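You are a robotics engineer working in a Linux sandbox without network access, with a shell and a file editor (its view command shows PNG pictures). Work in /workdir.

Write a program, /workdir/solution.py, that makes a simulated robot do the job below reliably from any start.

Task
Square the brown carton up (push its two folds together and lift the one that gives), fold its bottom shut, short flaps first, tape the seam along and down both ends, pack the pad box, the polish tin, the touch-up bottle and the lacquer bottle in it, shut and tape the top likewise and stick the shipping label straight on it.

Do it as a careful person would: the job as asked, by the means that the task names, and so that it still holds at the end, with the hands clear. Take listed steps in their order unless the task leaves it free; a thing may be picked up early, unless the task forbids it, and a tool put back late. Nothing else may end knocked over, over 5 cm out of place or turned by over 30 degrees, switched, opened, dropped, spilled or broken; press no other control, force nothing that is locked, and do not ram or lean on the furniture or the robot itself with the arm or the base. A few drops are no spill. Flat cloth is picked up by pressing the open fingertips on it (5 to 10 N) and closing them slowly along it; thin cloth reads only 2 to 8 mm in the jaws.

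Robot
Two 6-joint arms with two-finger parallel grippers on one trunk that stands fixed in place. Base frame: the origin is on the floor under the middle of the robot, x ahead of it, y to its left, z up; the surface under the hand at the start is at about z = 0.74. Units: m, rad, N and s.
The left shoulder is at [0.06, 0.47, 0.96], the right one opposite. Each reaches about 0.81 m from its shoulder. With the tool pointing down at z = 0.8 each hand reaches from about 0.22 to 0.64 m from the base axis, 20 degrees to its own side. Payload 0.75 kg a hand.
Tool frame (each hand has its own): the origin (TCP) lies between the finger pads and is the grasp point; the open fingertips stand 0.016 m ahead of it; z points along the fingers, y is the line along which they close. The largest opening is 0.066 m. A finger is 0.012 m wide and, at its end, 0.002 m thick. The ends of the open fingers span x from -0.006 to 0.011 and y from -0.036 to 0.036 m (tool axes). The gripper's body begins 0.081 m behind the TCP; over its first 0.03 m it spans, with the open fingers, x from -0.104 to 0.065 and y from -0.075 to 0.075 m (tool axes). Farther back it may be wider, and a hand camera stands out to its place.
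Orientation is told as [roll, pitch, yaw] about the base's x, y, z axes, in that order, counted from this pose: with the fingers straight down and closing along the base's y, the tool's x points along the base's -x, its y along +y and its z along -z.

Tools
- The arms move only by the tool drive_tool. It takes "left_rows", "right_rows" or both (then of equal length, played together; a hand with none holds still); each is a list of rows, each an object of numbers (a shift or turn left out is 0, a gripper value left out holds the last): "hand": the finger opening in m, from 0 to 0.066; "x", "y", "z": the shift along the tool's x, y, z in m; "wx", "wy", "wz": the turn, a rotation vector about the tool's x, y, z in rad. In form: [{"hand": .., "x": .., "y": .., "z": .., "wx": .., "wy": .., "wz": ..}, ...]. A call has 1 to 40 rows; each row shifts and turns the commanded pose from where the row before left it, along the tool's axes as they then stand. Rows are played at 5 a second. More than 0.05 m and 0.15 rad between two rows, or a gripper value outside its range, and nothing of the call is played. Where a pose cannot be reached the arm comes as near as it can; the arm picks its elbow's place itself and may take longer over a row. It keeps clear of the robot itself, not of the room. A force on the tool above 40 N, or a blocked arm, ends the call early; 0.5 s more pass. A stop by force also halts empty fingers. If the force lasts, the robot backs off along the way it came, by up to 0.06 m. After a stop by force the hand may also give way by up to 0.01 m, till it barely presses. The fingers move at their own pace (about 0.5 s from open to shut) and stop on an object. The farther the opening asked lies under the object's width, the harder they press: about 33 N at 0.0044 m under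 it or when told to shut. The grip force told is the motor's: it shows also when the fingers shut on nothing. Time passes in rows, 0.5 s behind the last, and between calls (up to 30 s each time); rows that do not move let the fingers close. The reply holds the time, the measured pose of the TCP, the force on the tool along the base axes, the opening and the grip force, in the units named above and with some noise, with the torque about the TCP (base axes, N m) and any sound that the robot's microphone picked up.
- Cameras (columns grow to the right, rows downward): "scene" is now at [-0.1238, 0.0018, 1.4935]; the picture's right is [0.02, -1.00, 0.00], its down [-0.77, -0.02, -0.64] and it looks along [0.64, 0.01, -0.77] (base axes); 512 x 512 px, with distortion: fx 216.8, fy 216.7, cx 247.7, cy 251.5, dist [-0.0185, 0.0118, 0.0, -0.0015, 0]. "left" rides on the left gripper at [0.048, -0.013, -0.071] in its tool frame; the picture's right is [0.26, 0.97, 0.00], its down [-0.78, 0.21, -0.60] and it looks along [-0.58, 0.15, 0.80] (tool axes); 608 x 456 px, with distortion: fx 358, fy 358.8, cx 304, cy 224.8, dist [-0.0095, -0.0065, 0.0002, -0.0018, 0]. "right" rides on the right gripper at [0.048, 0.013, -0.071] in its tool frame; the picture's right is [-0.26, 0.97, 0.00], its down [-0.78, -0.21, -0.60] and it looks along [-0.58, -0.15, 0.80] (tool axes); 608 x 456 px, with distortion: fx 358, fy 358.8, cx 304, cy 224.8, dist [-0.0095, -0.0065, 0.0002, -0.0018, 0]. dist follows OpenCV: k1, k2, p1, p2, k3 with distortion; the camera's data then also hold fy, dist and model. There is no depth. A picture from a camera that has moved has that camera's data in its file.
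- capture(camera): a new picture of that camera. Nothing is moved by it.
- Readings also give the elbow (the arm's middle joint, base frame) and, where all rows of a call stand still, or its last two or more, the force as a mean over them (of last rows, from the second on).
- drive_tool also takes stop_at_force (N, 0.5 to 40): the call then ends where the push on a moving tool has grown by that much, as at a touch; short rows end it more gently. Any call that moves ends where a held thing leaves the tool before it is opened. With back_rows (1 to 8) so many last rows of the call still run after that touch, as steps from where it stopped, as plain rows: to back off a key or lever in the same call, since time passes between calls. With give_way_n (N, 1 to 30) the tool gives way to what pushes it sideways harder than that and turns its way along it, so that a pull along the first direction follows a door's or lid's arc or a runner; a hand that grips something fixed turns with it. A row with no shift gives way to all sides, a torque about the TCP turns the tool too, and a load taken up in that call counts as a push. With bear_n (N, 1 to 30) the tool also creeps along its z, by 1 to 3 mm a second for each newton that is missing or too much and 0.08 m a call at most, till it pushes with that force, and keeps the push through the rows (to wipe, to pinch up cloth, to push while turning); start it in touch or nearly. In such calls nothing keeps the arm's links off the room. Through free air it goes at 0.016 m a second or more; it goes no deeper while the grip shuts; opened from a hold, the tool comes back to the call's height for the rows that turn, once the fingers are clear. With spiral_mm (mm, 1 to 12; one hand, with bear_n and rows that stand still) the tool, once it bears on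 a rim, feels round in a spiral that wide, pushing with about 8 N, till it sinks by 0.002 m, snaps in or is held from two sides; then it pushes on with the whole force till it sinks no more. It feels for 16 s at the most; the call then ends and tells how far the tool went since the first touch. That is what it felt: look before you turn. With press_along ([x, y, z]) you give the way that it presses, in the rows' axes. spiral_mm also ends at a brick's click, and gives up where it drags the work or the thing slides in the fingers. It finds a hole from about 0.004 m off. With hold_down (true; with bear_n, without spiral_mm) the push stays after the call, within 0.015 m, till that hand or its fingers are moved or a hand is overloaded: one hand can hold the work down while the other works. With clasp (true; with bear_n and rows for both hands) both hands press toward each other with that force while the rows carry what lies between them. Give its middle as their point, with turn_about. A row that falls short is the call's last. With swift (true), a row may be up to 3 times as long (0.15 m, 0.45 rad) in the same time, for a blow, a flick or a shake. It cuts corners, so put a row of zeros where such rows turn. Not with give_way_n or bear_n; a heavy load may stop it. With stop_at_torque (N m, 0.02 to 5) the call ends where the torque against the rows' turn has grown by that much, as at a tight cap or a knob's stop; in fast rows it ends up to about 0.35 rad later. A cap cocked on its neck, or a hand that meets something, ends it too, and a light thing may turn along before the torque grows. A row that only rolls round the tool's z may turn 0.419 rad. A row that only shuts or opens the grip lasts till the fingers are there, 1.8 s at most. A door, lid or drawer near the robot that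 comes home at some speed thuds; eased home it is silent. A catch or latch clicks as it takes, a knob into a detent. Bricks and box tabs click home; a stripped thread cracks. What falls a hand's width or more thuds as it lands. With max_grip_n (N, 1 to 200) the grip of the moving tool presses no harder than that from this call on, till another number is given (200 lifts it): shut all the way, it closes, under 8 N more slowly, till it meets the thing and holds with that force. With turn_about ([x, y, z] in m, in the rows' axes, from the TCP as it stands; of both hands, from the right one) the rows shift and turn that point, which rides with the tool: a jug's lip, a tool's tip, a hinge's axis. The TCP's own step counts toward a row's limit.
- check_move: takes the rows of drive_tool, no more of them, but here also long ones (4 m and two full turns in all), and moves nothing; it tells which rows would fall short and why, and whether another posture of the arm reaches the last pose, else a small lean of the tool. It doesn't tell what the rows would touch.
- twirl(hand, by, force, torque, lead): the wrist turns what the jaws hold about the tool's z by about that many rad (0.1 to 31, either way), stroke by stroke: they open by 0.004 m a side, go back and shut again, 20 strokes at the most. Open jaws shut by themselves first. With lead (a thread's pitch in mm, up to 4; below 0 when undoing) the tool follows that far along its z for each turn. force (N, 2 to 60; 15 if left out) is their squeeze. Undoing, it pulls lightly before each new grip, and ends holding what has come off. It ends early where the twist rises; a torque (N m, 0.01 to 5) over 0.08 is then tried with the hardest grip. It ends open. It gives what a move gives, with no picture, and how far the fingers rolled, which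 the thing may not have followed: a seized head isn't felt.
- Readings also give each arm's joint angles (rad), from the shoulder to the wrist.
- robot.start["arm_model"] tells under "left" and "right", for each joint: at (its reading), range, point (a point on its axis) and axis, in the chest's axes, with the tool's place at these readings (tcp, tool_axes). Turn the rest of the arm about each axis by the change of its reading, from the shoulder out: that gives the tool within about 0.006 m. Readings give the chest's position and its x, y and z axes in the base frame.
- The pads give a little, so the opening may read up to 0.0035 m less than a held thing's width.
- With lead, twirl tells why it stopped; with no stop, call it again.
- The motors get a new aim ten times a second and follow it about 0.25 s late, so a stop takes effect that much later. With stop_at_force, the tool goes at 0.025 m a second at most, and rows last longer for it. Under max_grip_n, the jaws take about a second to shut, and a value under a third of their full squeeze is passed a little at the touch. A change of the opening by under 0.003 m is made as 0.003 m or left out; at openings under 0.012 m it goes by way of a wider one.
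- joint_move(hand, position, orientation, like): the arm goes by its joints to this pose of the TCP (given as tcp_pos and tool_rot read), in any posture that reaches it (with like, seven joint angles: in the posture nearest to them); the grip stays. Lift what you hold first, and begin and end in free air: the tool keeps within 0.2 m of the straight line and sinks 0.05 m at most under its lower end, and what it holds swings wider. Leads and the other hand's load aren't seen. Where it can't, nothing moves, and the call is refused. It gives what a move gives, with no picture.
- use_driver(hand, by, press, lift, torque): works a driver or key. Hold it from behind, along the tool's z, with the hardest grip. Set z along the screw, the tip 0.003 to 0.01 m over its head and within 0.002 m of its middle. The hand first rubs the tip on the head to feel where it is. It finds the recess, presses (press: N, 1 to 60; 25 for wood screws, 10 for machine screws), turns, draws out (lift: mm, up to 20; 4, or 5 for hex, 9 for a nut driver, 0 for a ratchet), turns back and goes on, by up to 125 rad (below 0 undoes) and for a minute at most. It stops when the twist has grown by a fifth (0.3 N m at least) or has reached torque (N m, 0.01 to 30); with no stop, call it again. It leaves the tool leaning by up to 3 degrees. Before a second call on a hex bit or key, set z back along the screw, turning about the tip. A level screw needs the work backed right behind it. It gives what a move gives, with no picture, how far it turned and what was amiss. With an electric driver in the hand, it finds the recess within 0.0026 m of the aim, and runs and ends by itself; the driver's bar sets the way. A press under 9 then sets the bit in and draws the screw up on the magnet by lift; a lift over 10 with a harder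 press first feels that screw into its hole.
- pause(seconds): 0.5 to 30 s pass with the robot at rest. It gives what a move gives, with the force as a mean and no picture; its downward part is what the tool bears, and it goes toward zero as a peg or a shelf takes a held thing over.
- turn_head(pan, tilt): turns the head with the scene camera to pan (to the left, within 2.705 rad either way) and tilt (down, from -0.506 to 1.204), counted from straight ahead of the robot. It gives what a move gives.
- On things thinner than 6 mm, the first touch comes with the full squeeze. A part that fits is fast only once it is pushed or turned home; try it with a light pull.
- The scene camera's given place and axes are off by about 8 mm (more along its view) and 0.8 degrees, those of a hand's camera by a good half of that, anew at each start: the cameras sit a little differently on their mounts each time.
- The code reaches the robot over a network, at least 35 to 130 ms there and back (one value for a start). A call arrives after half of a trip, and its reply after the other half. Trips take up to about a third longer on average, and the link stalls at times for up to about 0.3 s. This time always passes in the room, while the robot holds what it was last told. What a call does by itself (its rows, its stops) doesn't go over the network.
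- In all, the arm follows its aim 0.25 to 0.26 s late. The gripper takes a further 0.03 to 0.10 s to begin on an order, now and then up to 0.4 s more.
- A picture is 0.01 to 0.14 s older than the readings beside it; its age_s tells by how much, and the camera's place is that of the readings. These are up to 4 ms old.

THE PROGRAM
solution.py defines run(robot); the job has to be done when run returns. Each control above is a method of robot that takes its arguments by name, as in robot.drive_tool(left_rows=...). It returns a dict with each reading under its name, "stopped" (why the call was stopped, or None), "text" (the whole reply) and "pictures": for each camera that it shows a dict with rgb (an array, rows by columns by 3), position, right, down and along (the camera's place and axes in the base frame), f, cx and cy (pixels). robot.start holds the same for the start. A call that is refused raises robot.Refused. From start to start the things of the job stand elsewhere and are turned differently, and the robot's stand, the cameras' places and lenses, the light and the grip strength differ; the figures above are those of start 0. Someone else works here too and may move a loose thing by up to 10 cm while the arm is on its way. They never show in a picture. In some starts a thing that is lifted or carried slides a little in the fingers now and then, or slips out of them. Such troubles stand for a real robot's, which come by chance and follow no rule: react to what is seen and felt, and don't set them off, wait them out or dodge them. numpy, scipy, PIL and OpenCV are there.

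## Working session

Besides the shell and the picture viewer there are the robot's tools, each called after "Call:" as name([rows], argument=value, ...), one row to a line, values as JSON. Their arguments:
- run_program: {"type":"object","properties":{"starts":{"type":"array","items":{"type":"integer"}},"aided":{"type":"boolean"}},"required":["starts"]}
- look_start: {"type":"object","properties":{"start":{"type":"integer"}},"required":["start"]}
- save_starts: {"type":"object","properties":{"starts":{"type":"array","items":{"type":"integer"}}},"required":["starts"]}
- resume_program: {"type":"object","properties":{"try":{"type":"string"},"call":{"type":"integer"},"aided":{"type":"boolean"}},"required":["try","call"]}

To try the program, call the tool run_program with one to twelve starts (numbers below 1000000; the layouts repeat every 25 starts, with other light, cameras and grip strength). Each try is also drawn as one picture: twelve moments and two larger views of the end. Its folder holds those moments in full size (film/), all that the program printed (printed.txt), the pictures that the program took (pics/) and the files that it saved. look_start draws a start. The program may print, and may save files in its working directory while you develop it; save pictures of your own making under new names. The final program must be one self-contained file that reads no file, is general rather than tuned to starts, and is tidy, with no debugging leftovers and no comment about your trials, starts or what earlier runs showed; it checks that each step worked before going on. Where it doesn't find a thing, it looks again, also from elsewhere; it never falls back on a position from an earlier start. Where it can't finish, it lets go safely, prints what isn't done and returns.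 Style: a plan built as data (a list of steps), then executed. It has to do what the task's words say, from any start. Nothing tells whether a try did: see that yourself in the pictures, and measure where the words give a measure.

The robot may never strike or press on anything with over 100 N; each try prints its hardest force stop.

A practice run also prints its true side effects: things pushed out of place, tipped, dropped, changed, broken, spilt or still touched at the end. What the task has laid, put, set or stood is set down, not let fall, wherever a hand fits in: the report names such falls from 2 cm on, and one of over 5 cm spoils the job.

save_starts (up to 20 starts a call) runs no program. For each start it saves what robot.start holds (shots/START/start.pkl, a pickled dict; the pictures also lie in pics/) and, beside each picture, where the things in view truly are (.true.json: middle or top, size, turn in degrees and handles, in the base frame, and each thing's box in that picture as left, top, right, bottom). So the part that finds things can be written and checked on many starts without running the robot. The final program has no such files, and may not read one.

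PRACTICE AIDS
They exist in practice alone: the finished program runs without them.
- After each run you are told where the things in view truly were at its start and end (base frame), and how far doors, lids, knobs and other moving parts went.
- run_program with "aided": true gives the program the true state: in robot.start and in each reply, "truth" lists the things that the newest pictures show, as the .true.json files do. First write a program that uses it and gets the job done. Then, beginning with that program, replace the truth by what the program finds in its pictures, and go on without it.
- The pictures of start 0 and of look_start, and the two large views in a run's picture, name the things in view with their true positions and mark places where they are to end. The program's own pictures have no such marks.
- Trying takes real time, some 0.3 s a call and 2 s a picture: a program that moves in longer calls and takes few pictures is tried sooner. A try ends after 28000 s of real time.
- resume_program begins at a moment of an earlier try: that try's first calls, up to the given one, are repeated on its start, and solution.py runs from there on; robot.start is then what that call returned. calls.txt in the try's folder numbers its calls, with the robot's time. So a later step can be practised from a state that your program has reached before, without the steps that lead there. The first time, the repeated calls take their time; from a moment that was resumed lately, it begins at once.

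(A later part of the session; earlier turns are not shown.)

```bash
cd /workdir && cat src/c_see.py
```

```text
# ---------------------------------------------------------------- pictures

def ramp(values, low, high):
    return np.clip((values - low) / (high - low), 0, 1)


def camera_frame(picture):
    u, _, v = np.linalg.svd(np.c_[picture['right'], picture['down'], picture['along']])
    return Frame(vec(*picture['position']), u @ v)


def nudged(frame, change):
    """A frame turned by the first three numbers and shifted by the last three, in its own axes."""
    return frame * Frame(change[3:], turn(change[:3]))


HUES = {'card': (33, 7, 0.33), 'amber': (30, 10, 0.55), 'red': (359, 12, 0.55), 'yellow': (46, 6, 0.62),
        'teal': (196, 10, 0.42)}                    # hue, its tolerance, saturation


class View:
    """One picture, with the camera's true place and the parts of it that the robot hides."""

    def __init__(self, eyes, camera, picture):
        body = eyes.body
        self.camera = camera
        self.focus, self.centre = vec(picture['f'], picture['fy']), vec(picture['cx'], picture['cy'])
        self.distortion = vec(*picture['dist'])
        self.given = camera_frame(picture)
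        self.joints = {side: arm.read_joints(body.reply) for side, arm in body.arms.items()}
        self.openings = {side: body.opening(side) for side in SIDES}
        if camera in SIDES:
            self.mount = eyes.mounts[camera]
            self.joints[camera] = joints_near(camera, self.given * self.mount.inverse, self.joints[camera])
        self.read_colours(picture['rgb'])
        self.align(eyes.errors)

    def frame_with(self, errors):
        """The camera's place, given its mount's six errors and, on a hand, the six joints'."""
        if self.camera not in SIDES:
            return nudged(self.given, errors)
        return nudged(posture(self.camera, self.joints[self.camera] + errors[6:]).tool * self.mount, errors[:6])

    def align(self, errors):
        self.frame = self.frame_with(errors[self.camera])
        self.maps = {}
        columns, rows = np.meshgrid(*(np.arange(1.5, count, 4) for count in self.size))
        pixels = np.c_[columns.ravel(), rows.ravel()]
        deck = FIXTURES[1]
        hidden = (np.abs(deck.frame.local(self.on_level(pixels, DECK))) <= deck.half + 0.002)[:, :2].all(1)
        rays = self.rays(pixels)
        for side in SIDES:
            on_hand = hand_balls(self.openings[side])
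            balls = arm_balls(side, self.joints[side] + errors[side][6:], on_hand)
            if side == self.camera:
                balls = np.delete(balls, slice(8, len(on_hand)), axis=0)
            middles = self.frame.local(balls[:, :3])
            touch = np.sqrt(np.maximum((middles ** 2).sum(1) - (1.1 * balls[:, 3]) ** 2, 1e-6))
            hidden |= (rays @ middles.T > touch).any(1)
        self.hidden = cv2.resize(hidden.reshape(rows.shape).astype(np.uint8), self.size) > 0

    def project(self, points, frame=None):
        local = (frame or self.frame).local(points)
        flat = np.clip(local[..., :2] / np.maximum(local[..., 2:], 1e-3), -30, 30)
        x, y = flat[..., 0], flat[..., 1]
        k1, k2, p1, p2, _ = self.distortion
        r = np.minimum(x * x + y * y, 2.5)
        gain = 1 + k1 * r + k2 * r * r
        return np.stack([x * gain + 2 * p1 * x * y + p2 * (r + 2 * x * x),
                         y * gain + 2 * p2 * x * y + p1 * (r + 2 * y * y)], -1) * self.focus + self.centre

    def rays(self, pixels):
        """Unit vectors in the camera's axes."""
        lens = np.c_[np.r_[np.diag(self.focus), [(0, 0)]], np.r_[self.centre, 1]]
        flat = cv2.undistortPoints(np.reshape(pixels, (-1, 1, 2)).astype(float), lens, self.distortion)[:, 0]
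        rays = np.c_[flat, np.ones(len(flat))]
        return rays / np.linalg.norm(rays, axis=1, keepdims=True)

    def on_level(self, pixels, z):
        rays = self.rays(pixels) @ self.frame.R.T
        return self.frame.p + rays * (z - self.frame.p[2]) / np.minimum(rays[:, 2:], -1e-3)

    def scale(self, point):
        """Pixels to a metre at a point."""
        return self.focus[0] / max(self.frame.local(point)[2], 0.1)

    def read_colours(self, rgb):
        """Takes out the colour cast, going by the many grey things in view."""
        rgb = cv2.GaussianBlur(rgb.astype(np.float32), (0, 0), 0.6)
        some = rgb[::4, ::4].reshape(-1, 3)
        grey = some[(some.min(1) > 0.76 * some.max(1)) & (some.min(1) > 25) & (some.max(1) < 245)]
        rgb /= np.median(grey / grey.mean(1, keepdims=True), axis=0).astype(np.float32)
        self.hue, saturation, self.value = cv2.split(cv2.cvtColor(rgb, cv2.COLOR_RGB2HSV))
        self.saturation = saturation * self.value / (self.value + 10)
        self.size = self.hue.shape[::-1]

    def likeness(self, colour):
        """For each pixel, how like that colour it is; not a number where the robot is in the way."""
        if colour not in self.maps:
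            if colour in HUES:
                hue, tolerance, saturation = HUES[colour]
                like = ramp(self.saturation, 0.15 * saturation, saturation)
                like *= ramp(-np.abs(wrap(self.hue - hue)), -2 * tolerance, -tolerance)
            elif colour == 'dark':
                like = -np.log(self.value * (1 + 2 * ramp(self.saturation, 0.15, 0.65)) + 15)
            else:
                like = 1.5 * np.log(self.value * (1 - self.saturation) + 60)
                if colour == 'paper':
                    like = cv2.morphologyEx(like, cv2.MORPH_CLOSE, np.ones((5, 5) if self.camera in SIDES else (3, 3)))
            self.maps[colour] = np.where(self.hidden, np.nan, like).astype(np.float32)
        return self.maps[colour]

    def sample(self, colours, pixels):
        """Each row of `pixels` read in the likeness of its own colour."""
        values = np.empty(pixels.shape[:2], np.float32)
        for colour in set(colours):
            rows = colours == colour
            values[rows] = cv2.remap(self.likeness(colour), pixels[rows].astype(np.float32), None, cv2.INTER_LINEAR,
                                     borderValue=math.nan)
        return values


# A shape is a list of convex parts, of which the later ones cover the earlier.
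Part = namedtuple('Part', 'colour corners')
Fit = namedtuple('Fit', 'values support seen doubt')


def cuboid(colour, xs, ys, zs):
    return Part(colour, np.array(list(itertools.product(xs, ys, zs)), float))


def drum(colour, rings, x=0.0, y=0.0):
    """An upright round part, by the heights and radii of its rings."""
    return Part(colour, np.array([(x + r * cos(a), y + r * sin(a), z) for z, r in rings for a in range(0, 360, 15)]))


def placed(frame, shape):
    return [Part(part.colour, frame.place(part.corners)) for part in shape]


def corners_of(shape):
    return np.concatenate([part.corners for part in shape])


class Outline:
    """Points on the edges that a shape shows to a camera, each of them between two of its corners."""

    def __init__(self, view, shape, frame, spacing):
        corners = corners_of(shape)
        pixels, depths = view.project(corners, frame), frame.local(corners)[:, 2]
        hulls, samples, start = [], [np.zeros((0, 6))], 0
        for number, part in enumerate(shape):
            own = np.arange(start, start := start + len(part.corners))
            first = own[cv2.convexHull(pixels[own].astype(np.float32), returnPoints=False)[:, 0]]
            second = np.roll(first, -1)
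            runs = pixels[second] - pixels[first]
            lengths = np.linalg.norm(runs, axis=1) + 1e-6
            if depths[own].min() > 0.015:
                normals, ends = runs[:, ::-1] * (1, -1) / lengths[:, None], np.cumsum(lengths)
                marks = np.arange(spacing / 2, ends[-1], spacing)
                edge = np.searchsorted(ends, marks)
                samples.append(np.c_[first[edge], second[edge], 1 - (ends[edge] - marks) / lengths[edge],
                                     normals[edge], np.full(len(edge), number)])
                hulls.append((number, normals, (normals * pixels[first]).sum(1)))
        samples = np.concatenate(samples)
        self.ends, self.shares = samples[:, :2].astype(int), samples[:, 2:3]
        self.normals, owners = samples[:, 3:5], samples[:, 5].astype(int)
        self.colours = np.array([part.colour for part in shape])[owners]
        outside = view.project(self.points(corners), frame) + self.normals
        shown = (np.abs(outside - view.centre) < view.size).all(1)
        for number, normals, reaches in hulls:
            covers = (owners < number) | ((owners > number) & (self.colours == shape[number].colour))
            shown &= ~(covers & (outside @ normals.T < reaches).all(1))
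        self.keep(shown)

    def keep(self, chosen):
        self.ends, self.shares = self.ends[chosen], self.shares[chosen]
        self.normals, self.colours = self.normals[chosen], self.colours[chosen]

    def points(self, corners):
        return corners[self.ends[:, 0]] * (1 - self.shares) + corners[self.ends[:, 1]] * self.shares

    def match(self, view, pixels, radius):
        """Seeks the picture's edge across each point, keeps the points that have one and returns how many were in sight."""
        steps = np.arange(-math.ceil(radius) - 3, math.ceil(radius) + 3.1, 0.5)
        profiles = view.sample(self.colours, pixels[:, None] + steps[:, None] * self.normals[:, None])
        taps = np.arange(-2.5, 2.6, 0.5)
        taps *= np.exp(-taps ** 2 / 2)
        falls = np.lib.stride_tricks.sliding_window_view(profiles, len(taps), axis=1) @ (-2 * taps / np.abs(taps).sum())
        steps, middle = steps[5:-5], falls[:, 1:-1]
        in_sight = np.isfinite(falls[:, len(steps) // 2])
        peaks = (middle >= falls[:, :-2]) & (middle > falls[:, 2:]) & (middle > 0.12)
        merits = np.where(peaks, np.minimum(middle, 0.6) * (1 - 0.5 * np.abs(steps[1:-1]) / (radius + 1)), 0)
        best, rows = merits.argmax(1) + 1, np.arange(len(falls))
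        before, at, after = (falls[rows, best + i] for i in (-1, 0, 1))
        found = in_sight & (merits.max(1, initial=0) > 0)
        offsets = steps[best] + 0.25 * (after - before) / np.maximum(2 * at - before - after, 1e-6)
        self.targets = ((pixels * self.normals).sum(1) + offsets)[found]
        self.keep(found)
        return in_sight.sum()

    def errors(self, view, corners, frame):
        return (view.project(self.points(corners), frame) * self.normals).sum(1) - self.targets


def fit(views, model, guess, spread, radii, start=None):
    """The numbers for which `model`, giving a shape and the cameras' places, agrees best with the views.

    They are taken to lie about `spread` from `guess`; edges are sought within each of the `radii` in turn.
    """
    guess, spread = vec(*guess), vec(*spread)
    values = guess if start is None else start
    for radius in radii:
        shape, frames = model(values)
        corners, matches, seen = corners_of(shape), [], 0
        for number, (view, frame) in enumerate(zip(views, frames)):
            outline = Outline(view, shape, frame, 5 if view.camera in SIDES else 2.5)
            reach = max(radius * view.scale(corners.mean(0)), 2)
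            seen += outline.match(view, view.project(outline.points(corners), frame), reach)
            matches.append((number, outline, max(reach / 5, 0.7)))

        def misfit(trial):
            trial_shape, trial_frames = model(trial)
            trial_corners = corners_of(trial_shape)
            errors = np.concatenate([outline.errors(views[number], trial_corners, trial_frames[number]) / tolerance
                                     for number, outline, tolerance in matches])
            return np.r_[np.sign(errors) * np.sqrt(np.log1p(errors ** 2)), 2 * (trial - guess) / spread]

        result = least_squares(misfit, values, x_scale=spread, max_nfev=6, ftol=1e-3)
        values = result.x
    agreeing = (np.abs(result.fun[:-len(guess)]) < 1.3).sum()
    return Fit(values, agreeing / max(seen, 1), seen, 2 * np.sqrt(np.diag(np.linalg.inv(result.jac.T @ result.jac))))


def seek(views, shape, around, radius, step, turns=(0,)):
    """The place near `around`, turned by one of `turns`, where a shape's outline stands out best; with its score."""
    marks = np.arange(-(radius // step), radius // step + 1) * step
    shifts = np.array([(x, y, 0) for x in marks for y in marks])
    size = np.ptp(corners_of(shape), axis=0).max()
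    best = -math.inf, around
    for angle in turns:
        frame = around * level(0, 0, 0, angle)
        parts, total, seen, wanted = placed(frame, shape), np.zeros(len(shifts)), 0, 1
        for view in views:
            scale = view.scale(frame.p)
            outline = Outline(view, parts, view.frame, max(size * scale / 20, 1.5))
            pixels = view.project(outline.points(corners_of(parts))[:, None] + shifts)
            across = outline.normals[:, None] * max(0.8 * step * scale, 1.2)
            contrast = view.sample(outline.colours, pixels - across) - view.sample(outline.colours, pixels + across)
            total += np.nansum(np.tanh(contrast / 0.25), axis=0)
            seen, wanted = seen + np.isfinite(contrast).sum(0), max(wanted, len(contrast))
        scores = total / (0.5 * wanted + 0.75 * seen)
        if scores.max() > best[0]:
            best = scores.max(), Frame(frame.p + shifts[scores.argmax()], frame.R)
    return best


def blobs(view, colour, size, z):
    """Where, on a level, the view shows patches of this colour and size; the plainest first."""
    like = view.likeness(colour)
    like = np.where(np.isnan(like), np.nanmedian(like), like)
    width = 0.3 * size * view.scale(view.on_level(view.centre, z)[0])
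    patches = cv2.GaussianBlur(like, (0, 0), width) - cv2.GaussianBlur(like, (0, 0), 2.5 * width)
    rows, columns = np.nonzero((patches == cv2.dilate(patches, np.ones((5, 5)))) & (patches > 0.02))
    order = np.argsort(-patches[rows, columns])
    return view.on_level(np.c_[columns, rows][order], z) if len(order) else np.zeros((0, 3))


class Eyes:
    """The three cameras, and where to hold the hands so that theirs see a thing."""

    def __init__(self, body):
        self.body = body
        self.errors = {'scene': np.zeros(6), 'left': np.zeros(12), 'right': np.zeros(12)}
        self.mounts = {side: arm.read_tool(body.reply).inverse * camera_frame(body.reply['pictures'][side])
                       for side, arm in body.arms.items()}

    def snap(self, camera):
        return View(self, camera, self.body.robot.capture(camera=camera)['pictures'][camera])

    def calibrate(self, views, shape, frame):
        """Finds the errors of the joints and the cameras' mounts from views of a known shape near `frame`."""
        def errors_in(values):
            return {'scene': values[3:9], 'left': values[9:21], 'right': values[21:]}

        def model(values):
            errors = errors_in(values)
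            return (placed(frame * level(*values[:2], 0, values[2]), shape),
                    [view.frame_with(errors[view.camera]) for view in views])

        values = np.r_[ZERO, self.errors['scene'], self.errors['left'], self.errors['right']]
        on_hand = [0.008] * 3 + [0.005] * 3 + [0.015, 0.008, 0.015, 0.04, 0.04, 0.04]
        spread = [0.015, 0.015, 3] + [0.012] * 3 + [0.008] * 3 + on_hand * 2
        for radii in ((0.045, 0.03, 0.015, 0.007), (0.007, 0.003, 0.002)):
            result = fit(views, model, values * 0, spread, radii, start=values)
            values = result.values
            for view in views:
                view.align(errors_in(values))
        self.errors = errors_in(values)
        for side, arm in self.body.arms.items():
            arm.q, arm.offset = arm.q - arm.offset + self.errors[side][6:], self.errors[side][6:]
        return frame * level(*values[:2], 0, values[2]), result.support

    def stance(self, side, target, direction, distance):
        """Joint angles from which the camera sees `target` past the fingertips, with a chance roll; or None."""
        body, mount = self.body, self.mounts[side]
        sight = Frame(mount.p, axes_from(mount.R[:, 2] + 0.4 * UP, mount.R[:, 0]))
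        tool = Frame(target - unit(direction) * distance, axes_from(direction, body.random.normal(size=3))) * sight.inverse
        q, least = best_start(side, [tool])
        usable = least > 0.12 and abs(q[3]) < 1.7 and abs(q[4]) > 0.2 and body.room(side, q, WIDE).min() > 0.035
        return q if usable else None

    def go(self, stances):
        self.body.travel({side: [Way(*posture(side, q).tool, None if self.body.arms[side].load.balls.size else WIDE)]
                          for side, q in stances.items()})

    def near_stance(self, side, target, direction, distance):
        """A stance that looks about that way, and is not far to go to."""
        arm, found = self.body.arms[side], []
        for spread in np.linspace(0.01, 0.5, 1200):
            q = self.stance(side, target, unit(direction) + self.body.random.normal(0, spread, 3),
                            distance * (1 + self.body.random.uniform(0, 1.5 * spread)))
            if q is not None:
                found.append((np.abs(q - arm.q).max() + abs(q[5]) + 8 * spread, q))
            if len(found) == 12:
                break
        require(found, f'the {side} camera cannot be brought to bear')
        return min(found, key=lambda option: option[0])[1]

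    def peer(self, side, target, direction, distance):
        self.go({side: self.near_stance(side, target, direction, distance)})
        return self.snap(side)

    def circle(self, side, target, count):
        """Pictures of one place from postures that differ as much as they can."""
        random = self.body.random
        options = [q for _ in range(2500) if (q := self.stance(
            side, target, heading(random.uniform(0, 360)) * random.uniform(0, 1) - UP, random.uniform(0.26, 0.38)))
            is not None and q[4] > 0 and abs(q[5]) < 2.4]
        require(len(options) > count, f'the {side} camera cannot be brought to bear')
        options, chosen = np.array(options), [self.body.arms[side].q]
        for _ in range(count):
            apart = np.linalg.norm((options[:, None] - chosen) * (2, 2, 2, 1, 1.5, 0.6), axis=2).min(1)
            chosen.append(options[apart.argmax()])
        views, q, chosen = [], chosen[0], chosen[1:]
        while chosen:
            q = chosen.pop(int(np.abs(np.array(chosen) - q).max(1).argmin()))
            self.go({side: q})
            views.append(self.snap(side))
        return views
```

```bash
cd /workdir && cat src/c_things.py src/d_flat.py
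```

```text
# ---------------------------------------------------------------- what the things look like

LENGTH, WIDTH, HEIGHT, FLAP, CARD = 0.2, 0.14, 0.101, 0.07, 0.003
LABEL_LENGTH, LABEL_WIDTH, LABEL_HEIGHT = 0.09, 0.076, 0.815


def carton_shape(opened, upper=(0, 0, 0, 0), lower=0):
    """The carton about the middle of its upper rim, with x along its long walls.

    Its corners stand at the angle `opened`. The upper flaps, from the one at +x round to the one at -y, are folded in
    by the angles `upper`, and all lower flaps by `lower`.
    """
    long_wall, end_wall = vec(LENGTH, 0, 0), heading(opened) * WIDTH
    corners = [(x * long_wall + y * end_wall) / 2 for x, y in ((1, -1), (1, 1), (-1, 1), (-1, -1), (1, -1))]
    shape = []
    for first, second, angle, drop in zip(corners, corners[1:], upper, (CARD, 0, CARD, 0)):
        along, width = unit(second - first), norm(second - first)
        wall = Frame(first, np.c_[along, np.cross(UP, along), UP])
        shape += placed(wall, [cuboid('card', (-0.001, width + 0.001), (-CARD, 0), (drop - HEIGHT, -drop))])
        for z, tilt, reach in ((-drop, -angle, 0.0715), (drop - HEIGHT, lower, -0.0715)):
            hinge = wall * Frame(UP * z, turn_about((1, 0, 0), tilt))
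            shape += placed(hinge, [cuboid('card', (0.0025, width - 0.0025), (-CARD, 0), (0, reach))])
    return shape


def lying_shape(opened):
    """The carton on its side, about the middle of the wall that it lies on; y points to the left fold."""
    middle = vec(0, -WIDTH / 2 * cos(opened), CARD + WIDTH / 2 * sin(opened))
    return placed(Frame(middle - vec(HEIGHT / 2, 0, 0), np.array([[0, 0, -1], [-1, 0, 0], [0, 1, 0]])), carton_shape(opened))


def bottle_shape(colour):
    return [drum('dark', ((0.0105, 0.0148), (0.0315, 0.0148))),
            drum(colour, ((0.0315, 0.0148), (0.05, 0.0148), (0.057, 0.0112))),
            drum('dark', ((0.057, 0.0108), (0.073, 0.0108)))]


def gun_shape():
    """About the roller, with x away from the handle, y toward the roll and z up as the gun lies."""
    handle = [(x, 0.0316 + y, z) for x in (-0.2945, -0.165) for wide, high in ((0.011, 0.0118), (0.0073, 0.0155))
              for y in (-wide, wide) for z in (-high, high)]
    return [Part('red', np.array(handle)), drum('amber', ((-0.024, 0.0546), (0.024, 0.0546)), *ROLL[:2]),
            drum('red', ((0.0235, 0.0378),), *ROLL[:2])]


def label_shape():
    """About its middle, with x along its length, from the end that stands over the feeder's edge."""
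    return [cuboid('paper', (-LABEL_LENGTH / 2, LABEL_LENGTH / 2), (-LABEL_WIDTH / 2, LABEL_WIDTH / 2), (0,))]


# A thing shows as a patch of `colour` and `size` at `spot`. Its frame lies at the height `z`, turned by one of `turns`,
# and it takes up `spans`. A good's frame lies in the middle of its underside.
Thing = namedtuple('Thing', 'name shape colour spot size z turns spans')


def upright(name, shape, colour, length, width, height):
    return Thing(name, shape, colour, UP * 0.6 * height, (length + width) / 2, TABLE, range(0, 180, 10 if length > width else 180),
                 [((-length / 2, length / 2), (-width / 2, width / 2), (0, height))])


def is_round(thing):
    return len(thing.turns) == 1


ROLL = vec(-0.1047, 0.0597, 0.024)
SLITS = [cuboid('dark', (way * 0.056, way * 0.114), (-0.0427, -0.0373), (0.0113,)) for way in (-1, 1)]
PEEL_BAR = [cuboid('paper', (-0.021, -0.014), (-0.05, 0.05), (0,))]
FLAT = Thing('carton', lying_shape(2) + SLITS, 'card', vec(0, -0.07, 0.01), 0.25, TABLE, range(-60, 61, 5), None)
GUN = Thing('tape gun', gun_shape(), 'red', ROLL, 0.07, TABLE + 0.029, range(-60, 61, 5),
            [((-0.185, 0.013), (-0.013, 0.114), (-0.029, 0.029)), ((-0.296, -0.16), (0.02, 0.043), (-0.029, 0.016))])
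LABEL = Thing('label', label_shape() + PEEL_BAR, 'paper', ZERO, 0.08, LABEL_HEIGHT, range(-70, 71, 7),
              [((-0.02, 0.101), (-0.06, 0.06), (TABLE - LABEL_HEIGHT, 0)), ((-0.045, 0), (-0.038, 0.038), (-0.003, 0))])
PAD_BOX = upright('pad box', [cuboid('yellow', (-0.035, 0.035), (-0.021, 0.021), (0, 0.028))], 'yellow', 0.07, 0.042, 0.028)
TIN = upright('polish tin', [drum('teal', ((0, 0.0258), (0.0255, 0.0258)))], 'teal', 0.052, 0.052, 0.026)
TOUCH_UP = upright('touch-up bottle', bottle_shape('red'), 'red', 0.03, 0.03, 0.074)
LACQUER = upright('lacquer bottle', bottle_shape('white'), 'white', 0.03, 0.03, 0.074)
GOODS = (PAD_BOX, TIN, TOUCH_UP, LACQUER)


# ---------------------------------------------------------------- finding things

class Job:
    """The robot, and what it knows of the things on the table."""

    def __init__(self, robot):
        self.body = Body(robot)
        self.eyes = Eyes(self.body)
        self.places = {}                # name: frame, for the loose things whose place is known
        self.held = {}                  # side: the thing in that hand, and the tool in the thing's frame
        self.carton = None              # the carton's frame
        self.shape = None               # its shape as last seen
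        self.opened = 2                 # the angle of its corners
        self.flaps = vec(0, 0, 0, 0)    # how far its upper flaps are folded in
        self.lower = 0                  # and its lower ones

    def note(self, thing, frame):
        self.places[thing.name] = frame
        self.body.things[thing.name] = [block(frame, *span) for span in thing.spans]

    def note_backdrop(self, x):
        """Nothing is known of what stands beyond the things of the job, so the arms keep out of there."""
        self.body.things['backdrop'] = [block(Frame(vec(x, 0, TABLE), turn_about((0, 1, 0), 22)), (0, 0.3), (-1, 1), (0, 0.3))]


def hunt(job, thing, views):
    """The places where the views may show a thing, the likeliest first.

    Round things are tried all over the table, the others round the patches of their colour.
    """
    def is_free(point, margin):
        return (0.18 < point[0] < 0.8 and abs(point[1]) < 0.8
                and not (taken and gaps_to_blocks(np.r_[point, margin][None], taken).min() < 0))

    taken = [b for name, blocks in job.body.things.items() if name not in (thing.name, 'backdrop', 'unknown') for b in blocks]
    if is_round(thing):
        seeds, radius = itertools.product(np.arange(0.21, 0.8, 0.06), np.arange(-0.75, 0.76, 0.06)), 0.032
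    else:
        patches = [[p[:2] for p in blobs(view, thing.colour, thing.size, thing.z + thing.spot[2]) if is_free(p, 0)] for view in views]
        seeds, radius = [p for some in patches for p in some[:4]], 0.012 + 0.3 * thing.size
    centring = Frame(-thing.spot * (1, 1, 0), np.eye(3))
    options = [seek(views, placed(centring, thing.shape), level(*seed, thing.z, 0), radius, 0.002 + 0.03 * thing.size, thing.turns)
               for seed in seeds]
    found = []
    for score, frame in sorted(options, key=lambda option: -option[0]):
        if score > 0.2 and is_free(frame.at(0, 0, thing.spot[2]), 0.012) and all(norm(frame.p - f.p) > 0.03 for f in found):
            found.append(frame)
    return [frame * centring for frame in found]


def measure(thing, views, guess, radius, turns=(0,)):
    """A thing's place within `radius` of a guess, if the views bear it out; else None."""
    centring = Frame(-thing.spot * (1, 1, 0), np.eye(3))
    shape = placed(centring, thing.shape)
    _, near = seek(views, shape, guess * centring.inverse, radius, max(radius / 9, 0.002), turns)
    result = fit(views, lambda v: (placed(near * level(*v[:2], 0, v[2]), shape), [view.frame for view in views]),
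                 ZERO, (0.006, 0.006, 0.01 if is_round(thing) else 8), (0.006, 0.003, 0.002))
    x, y, yaw = result.values
    return near * level(x, y, 0, yaw) * centring if result.support > 0.42 and result.seen > 25 else None


def inspect(job, thing, guess):
    """Looks at a supposed place from near by and from two sides; returns the thing's place, or None."""
    spot = guess.at(*thing.spot)
    side = 'left' if spot[1] > 0 else 'right'
    outward = unit((spot - SHOULDER[side]) * (1, 1, 0))
    if abs(job.body.arms[OTHER[side]].way.p[1] - spot[1]) < 0.3:
        job.body.rest(OTHER[side])
    views = [job.eyes.peer(side, spot, yawed(angle) @ outward * 0.7 - UP, 0.2 + thing.size) for angle in (-35, 35)]
    return measure(thing, views, level(*guess.p, 0) if thing.size < 0.06 else guess, 0.025,
                   thing.turns if thing.size < 0.06 else range(-21, 22, 3))


def overviews(job):
    """Ever new pictures of the table, from the head and from both hands."""
    eyes = job.eyes
    for x, y in ((0.53, 0.14), (0.42, 0.45), (0.4, 0.1)):
        job.body.rest(*SIDES)
        views = [eyes.snap('scene')]
        eyes.go({side: eyes.near_stance(side, vec(x, -y * INWARD[side], TABLE), vec(x - 0.05, 0.3 * INWARD[side], -1), 0.45)
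                 for side in SIDES})
        yield views + [eyes.snap(side) for side in SIDES]


def guesses(job, thing):
    if thing.name in job.places:
        yield job.places.pop(thing.name)
    for views in overviews(job):
        yield from hunt(job, thing, views)[:2]


def find(job, thing):
    """Makes sure of where a thing is: first where it was last seen, then wherever something like it shows."""
    for guess in guesses(job, thing):
        frame = inspect(job, thing, guess)
        if frame:
            job.note(thing, frame)
            return frame
    raise Failure(f'the {thing.name} is not to be seen')


def confirm(job, thing, side):
    """A last look from the hand that is about to take a thing, or has just left it."""
    frame = measure(thing, [job.eyes.snap(side)], job.places[thing.name], 0.008)
    if frame is None:
        del job.places[thing.name]
        raise Failure(f'the {thing.name} is not where it was')
    job.note(thing, frame)
    return frame


def watch(job, target):
    """Pictures of the carton from the head and from both hands."""
    eyes = job.eyes
    eyes.go({side: eyes.near_stance(side, target, vec(0.35, 0.7 * INWARD[side], -1), 0.36) for side in SIDES})
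    return [eyes.snap(camera) for camera in ('scene', *SIDES)]


def look_at_carton(job, shape_for, guesses, spread):
    """Measures the carton's place and the numbers that `shape_for` takes, which it returns.

    It goes by the first of the guesses at them, and tries the others and a wider search only where that fails.
    """
    frame, guess = job.carton, guesses[0]
    for attempt in range(3):
        views = watch(job, frame.place(corners_of(shape_for(*guess)).mean(0)))
        tries = [(guess, 0.02, range(-12, 13, 4))] + [(other, 0.13, range(-48, 49, 6)) for other in guesses]
        fits = []
        for values, radius, turns in tries:
            _, near = seek(views, shape_for(*values), frame, radius, max(radius / 12, 0.004), turns)
            result = fit(views, lambda v: (placed(near * level(*v[:2], 0, v[2]), shape_for(*v[3:])), [w.frame for w in views]),
                         (0, 0, 0, *values), (0.01, 0.01, 6, *spread), (0.025, 0.015, 0.008, 0.004, 0.003))
            fits.append((result.support, near * level(*result.values[:2], 0, result.values[2]), result.values[3:]))
            if result.support > 0.7:
                break
        support, found, guess = max(fits, key=lambda option: option[0])
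        moved, frame = norm(found.p - frame.p), found
        if support > 0.5 and moved < 0.04:
            job.carton, job.shape = frame, shape_for(*guess)
            return guess
    raise Failure('the carton is not as it should be')


def approach_carton(job, pose, *runs, sides=SIDES):
    """Brings the hands to where these runs of keys begin, and makes sure that the carton has stayed where it was."""
    job.body.approach(sides, pose, *runs)
    views = [job.eyes.snap(camera) for camera in ('scene', *sides) if camera not in job.held]
    result = fit(views, lambda v: (placed(job.carton * level(*v[:2], 0, v[2]), job.shape), [view.frame for view in views]),
                 ZERO, (0.01, 0.01, 5), (0.015, 0.008, 0.004))
    require(result.support > 0.35 and norm(result.values * (1, 1, 0.002)) < 0.012, 'the carton has been moved')


# A place for the carton. It gives way to the right, by up to `give`, till the ball `elbow_room` in its frame is free.
Site = namedtuple('Site', 'frame elbow_room give')


def place_at(job, site):
    others = job.body.things.get(GUN.name, []) + job.body.things[LABEL.name]
    for shift in np.arange(0, site.give, 0.005):
        frame = Frame(site.frame.p - (0, shift, 0), site.frame.R)
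        if gaps_to_blocks(np.r_[frame.at(*site.elbow_room[:3]), site.elbow_room[3]][None], others).min() > 0:
            break
    return frame


def find_flat(job):
    for pan, tilt in ((0, 0.9), (0.5, 0.9), (-0.5, 0.9), (0, 0.6)):
        job.body.take(job.body.robot.turn_head(pan=pan, tilt=tilt))
        view = job.eyes.snap('scene')
        for guess in hunt(job, FLAT, [view])[:1]:
            return view, guess
    raise Failure('the carton is not to be seen')


def calibrate(job):
    """Finds the flat carton, and learns from it how far the arms' and the cameras' readings are off."""
    body, eyes = job.body, job.eyes
    body.things['unknown'] = [block(BASE, (0.1, 1), (-1, 1), (TABLE, TABLE + 0.08))]
    body.rest(*SIDES)
    view, guess = find_flat(job)
    job.note_backdrop(guess.p[0] + 0.34)
    views = [view]
    for side in SIDES:
        views += eyes.circle(side, guess.at(*FLAT.spot), 12)
        body.rest(side)
    job.carton, support = eyes.calibrate(views, FLAT.shape, guess)
    require(support > 0.7, 'the pictures of the flat carton do not agree')
    note_lying(job)


def survey(job):
    """Finds all other things: roughly from afar, so that the arms keep clear of them, and then from near by."""
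    views = next(overviews(job))
    for thing in (GUN, LABEL, *GOODS):
        for guess in hunt(job, thing, views)[:1]:
            job.note(thing, guess)
    job.note_backdrop(0.8)
    for thing in (LABEL, GUN, *sorted(GOODS, key=lambda g: -job.places.get(g.name, BASE).p[1])):
        job.note_backdrop(max([job.places.get(LABEL.name, job.carton).p[0] + 0.12]
                              + [job.places[g.name].p[0] + 0.045 for g in GOODS if g.name in job.places]))
        find(job, thing)
    del job.body.things['unknown']


# ---------------------------------------------------------------- the flat carton
# Its frame lies on the table under the middle of its lowest wall, with x along the folds and y toward the left fold.

SQUARING_SITE = Site(level(0.36, -0.04, TABLE, 0), (0.05, 0.24, 0.03, 0.06), 0.06)


def note_lying(job):
    shift = WIDTH * cos(job.opened)
    job.body.things['carton'] = [block(job.carton, (-HEIGHT / 2 - FLAP, HEIGHT / 2 + FLAP),
                                       (-LENGTH / 2 - max(shift, 0) - CARD, LENGTH / 2 - min(shift, 0) + CARD),
                                       (0, WIDTH * sin(job.opened) + 2 * CARD))]


def look_at_lying(job):
    job.opened, = look_at_carton(job, lying_shape, [[job.opened], [2], [25], [45], [70], [90]], [12])
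    job.opened = job.opened if job.opened > 6 else 2
    note_lying(job)


def is_near(frame, goal, distance, angle):
    return norm((frame.p - goal.p)[:2]) < distance and abs(wrap(frame.yaw - goal.yaw)) < angle


def drag_pose(start):
    """The open fingertips on top of the flat carton; they turn along with it."""
    def pose(side, x, y, yaw, height, push):
        flat = level(x, y, TABLE, yaw)
        spot = flat.at(0.02, 0.025, 0.008 + height) if side == 'left' else flat.at(0, -0.17, 0.011 + height)
        toward = INWARD[side] * heading(90 + yaw - 0.7 * max(start.yaw, 0))
        return fingertips_at(spot, leaning(toward, 20), TIP_FRONT, WIDE, -UP * push)
    return pose


def drag_carton(job):
    """Draws the flat carton to where both hands can work on it."""
    goal = place_at(job, SQUARING_SITE)
    look_at_lying(job)
    for _ in range(3):
        if is_near(job.carton, goal, 0.014, 5):
            return
        here, there = (vec(*frame.p[:2], frame.yaw) for frame in (job.carton, goal))
        there[:2] += unit((there - here)[:2]) * 0.008       # the hands lag
        keys = [(*here, 0.05, 0), (*here, 0.01, 0), (*here, 0, 0), (*here, 0, 7),
                (*there, 0, 7), (*there, 0, 0), (*there, 0.01, 0), (*there, 0.04, 0)]
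        pose = drag_pose(job.carton)
        approach_carton(job, pose, keys)
        job.body.sweep(SIDES, pose, keys)
        job.carton = goal
        note_lying(job)
        look_at_lying(job)
    require(is_near(job.carton, goal, 0.025, 8), 'the carton does not come along')


def fold_pose(flat, table_errors):
    """The left hand's open fingers along the left fold, and one finger of the right behind the other fold.

    The carton is opened by `angle`. The hands stand off by `gap` and `rise`, and push with `share` of their force.
    """
    def pose(side, angle, gap, rise, share):
        def by_angle(*values):
            return np.interp(angle, (2, 10, 20, 30, 45, 60, 80, 95, 110, 125, 135), values)

        inward, lift = INWARD[side] * flat.R[:, 1], rise + table_errors[side]
        push = share * by_angle(22, 19, 10, 7, 5.5, 4.5, 3, 1.7, 0.4, 0, 0)
        if side == 'left':
            lean = np.interp(angle, (25, 70), (20, 47))
            point = flat.at(0, LENGTH / 2 + CARD + gap, lift + 0.012 * sin(lean) - 0.001)
            return fingertips_at(point, leaning(inward, lean), TIP_BACK, WIDE, inward * push)
        fold = flat.at(0, -LENGTH / 2 - WIDTH * cos(angle), CARD + WIDTH * sin(angle))
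        outside = gap + by_angle(3, 3, 3, 3, 3, 3, 3, 3, 5, 7.6, 8.5) / 1000
        below = by_angle(-0.5, -0.5, -0.5, -0.5, 0, 2, 5.7, 5.7, 5.7, 5.7, 4.2) / 1000
        R = flat.R @ turn_about((1, 0, 0), by_angle(22, 22, 20, 18, 15, 13, 12, 12, 14, 17, 23)) @ HAND_DOWN
        down = share * by_angle(0.3, 1.3, 1.5, 1.5, 2, 3, 7, 7, 7, 5.5, 4.6)
        point = fold - inward * outside + UP * (lift - below) + R[:, 1] * 0.025
        return fingertips_at(point, R, opening=0.05, force=inward * push - UP * down)
    return pose


def feel_table(job):
    """Sets both hands' fingertips on the table beside the folds; returns how high each hand finds it."""
    body, pose = job.body, fold_pose(job.carton, dict.fromkeys(SIDES, 0.0))

    def lowered(side, height):
        return pose(side, 2, 0.015, height - (0.0075 if side == 'right' else -0.001), 0)

    approach_carton(job, pose, [(2, 0.015, 0.05, 0), (2, 0, 0, 0), (80, 0, 0, 0)])
    body.sweep(SIDES, pose, [(2, 0.015, 0.05, 0), (2, 0.015, 0.012, 0)])
    body.settle(*SIDES)
    body.sweep(SIDES, lowered, [(0.01,), (-0.004,)], step=0.003)
    errors = {side: body.miss(side)[2] - 0.004 for side in SIDES}
    body.sweep(SIDES, lowered, [(-0.004,), (0.008,)], step=0.003)
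    return errors


def open_carton(job):
    """Pushes the folds together, lifts the right one over and holds it beyond square, so that it springs back to square."""
    body, angle = job.body, job.opened
    if angle == 2:
        pose = fold_pose(job.carton, feel_table(job))
    else:
        pose = fold_pose(job.carton, dict.fromkeys(SIDES, 0.0))
        approach_carton(job, pose, [(angle, 0.02, 0.06, 0), (angle, 0, 0, 0)])
        body.sweep(SIDES, pose, [(angle, 0.02, 0.06, 0), (angle, 0.012, 0.015, 0)])
        body.settle(*SIDES)
    for gap in (0.012, 0):
        body.glide({side: pose(side, angle, gap, 0.002 * (side == 'left'), 0) for side in SIDES}, step=0.003)
    body.sweep(SIDES, pose, [(angle, 0, 0, 0), (angle, 0, 0, 0.1), (angle, 0, 0, 1)])
    for goal, step in ((10, 0.003), (30, 0.006), (82, 0.007)):
        if goal > angle:
            body.sweep(SIDES, pose, [(angle, 0, 0, 1), (goal, 0, 0, 1)], step=step)
            angle = goal
    body.sweep(['left'], pose, [(angle, 0, 0, 1), (angle, 0, 0, 0), (angle, 0.02, 0.015, 0), (angle, 0.12, 0.08, 0)], step=0.015)
    body.sweep(['right'], pose, [(angle, 0, 0, 1), (135, 0, 0, 1)], step=0.007)
    body.wait(25)
    body.sweep(['right'], pose, [(135, 0, 0, 1), (112, 0, 0.003, 0.6), (98, 0.002, 0.012, 0), (80, 0.01, 0.025, 0),
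                                 (80, 0.03, 0.06, 0)], step=0.007)
    job.opened = 90
    note_lying(job)


def square_carton(job):
    look_at_lying(job)
    if job.opened == 2 and not is_near(job.carton, place_at(job, SQUARING_SITE), 0.025, 8):
        drag_carton(job)
    open_carton(job)
    look_at_lying(job)
    require(job.opened > 78, 'the carton springs back too far')


def stand_carton_up(job):
    """Rolls the squared carton onto its top flaps."""
    look_at_lying(job)
    start = job.carton * level(0, -WIDTH / 2 * cos(job.opened), 0, 90)
    x, y, _ = place_at(job, SQUARING_SITE).p
    roll_box(job, (*start.p[:2], 0.84, start.yaw, 10), (x + 0.027, y, 0.86, 90, 100), 0.93)
    job.carton = level(x + 0.004, y, TABLE + HEIGHT + FLAP + 0.0005, 90)
    note_standing(job)
    look_at_standing(job)
```

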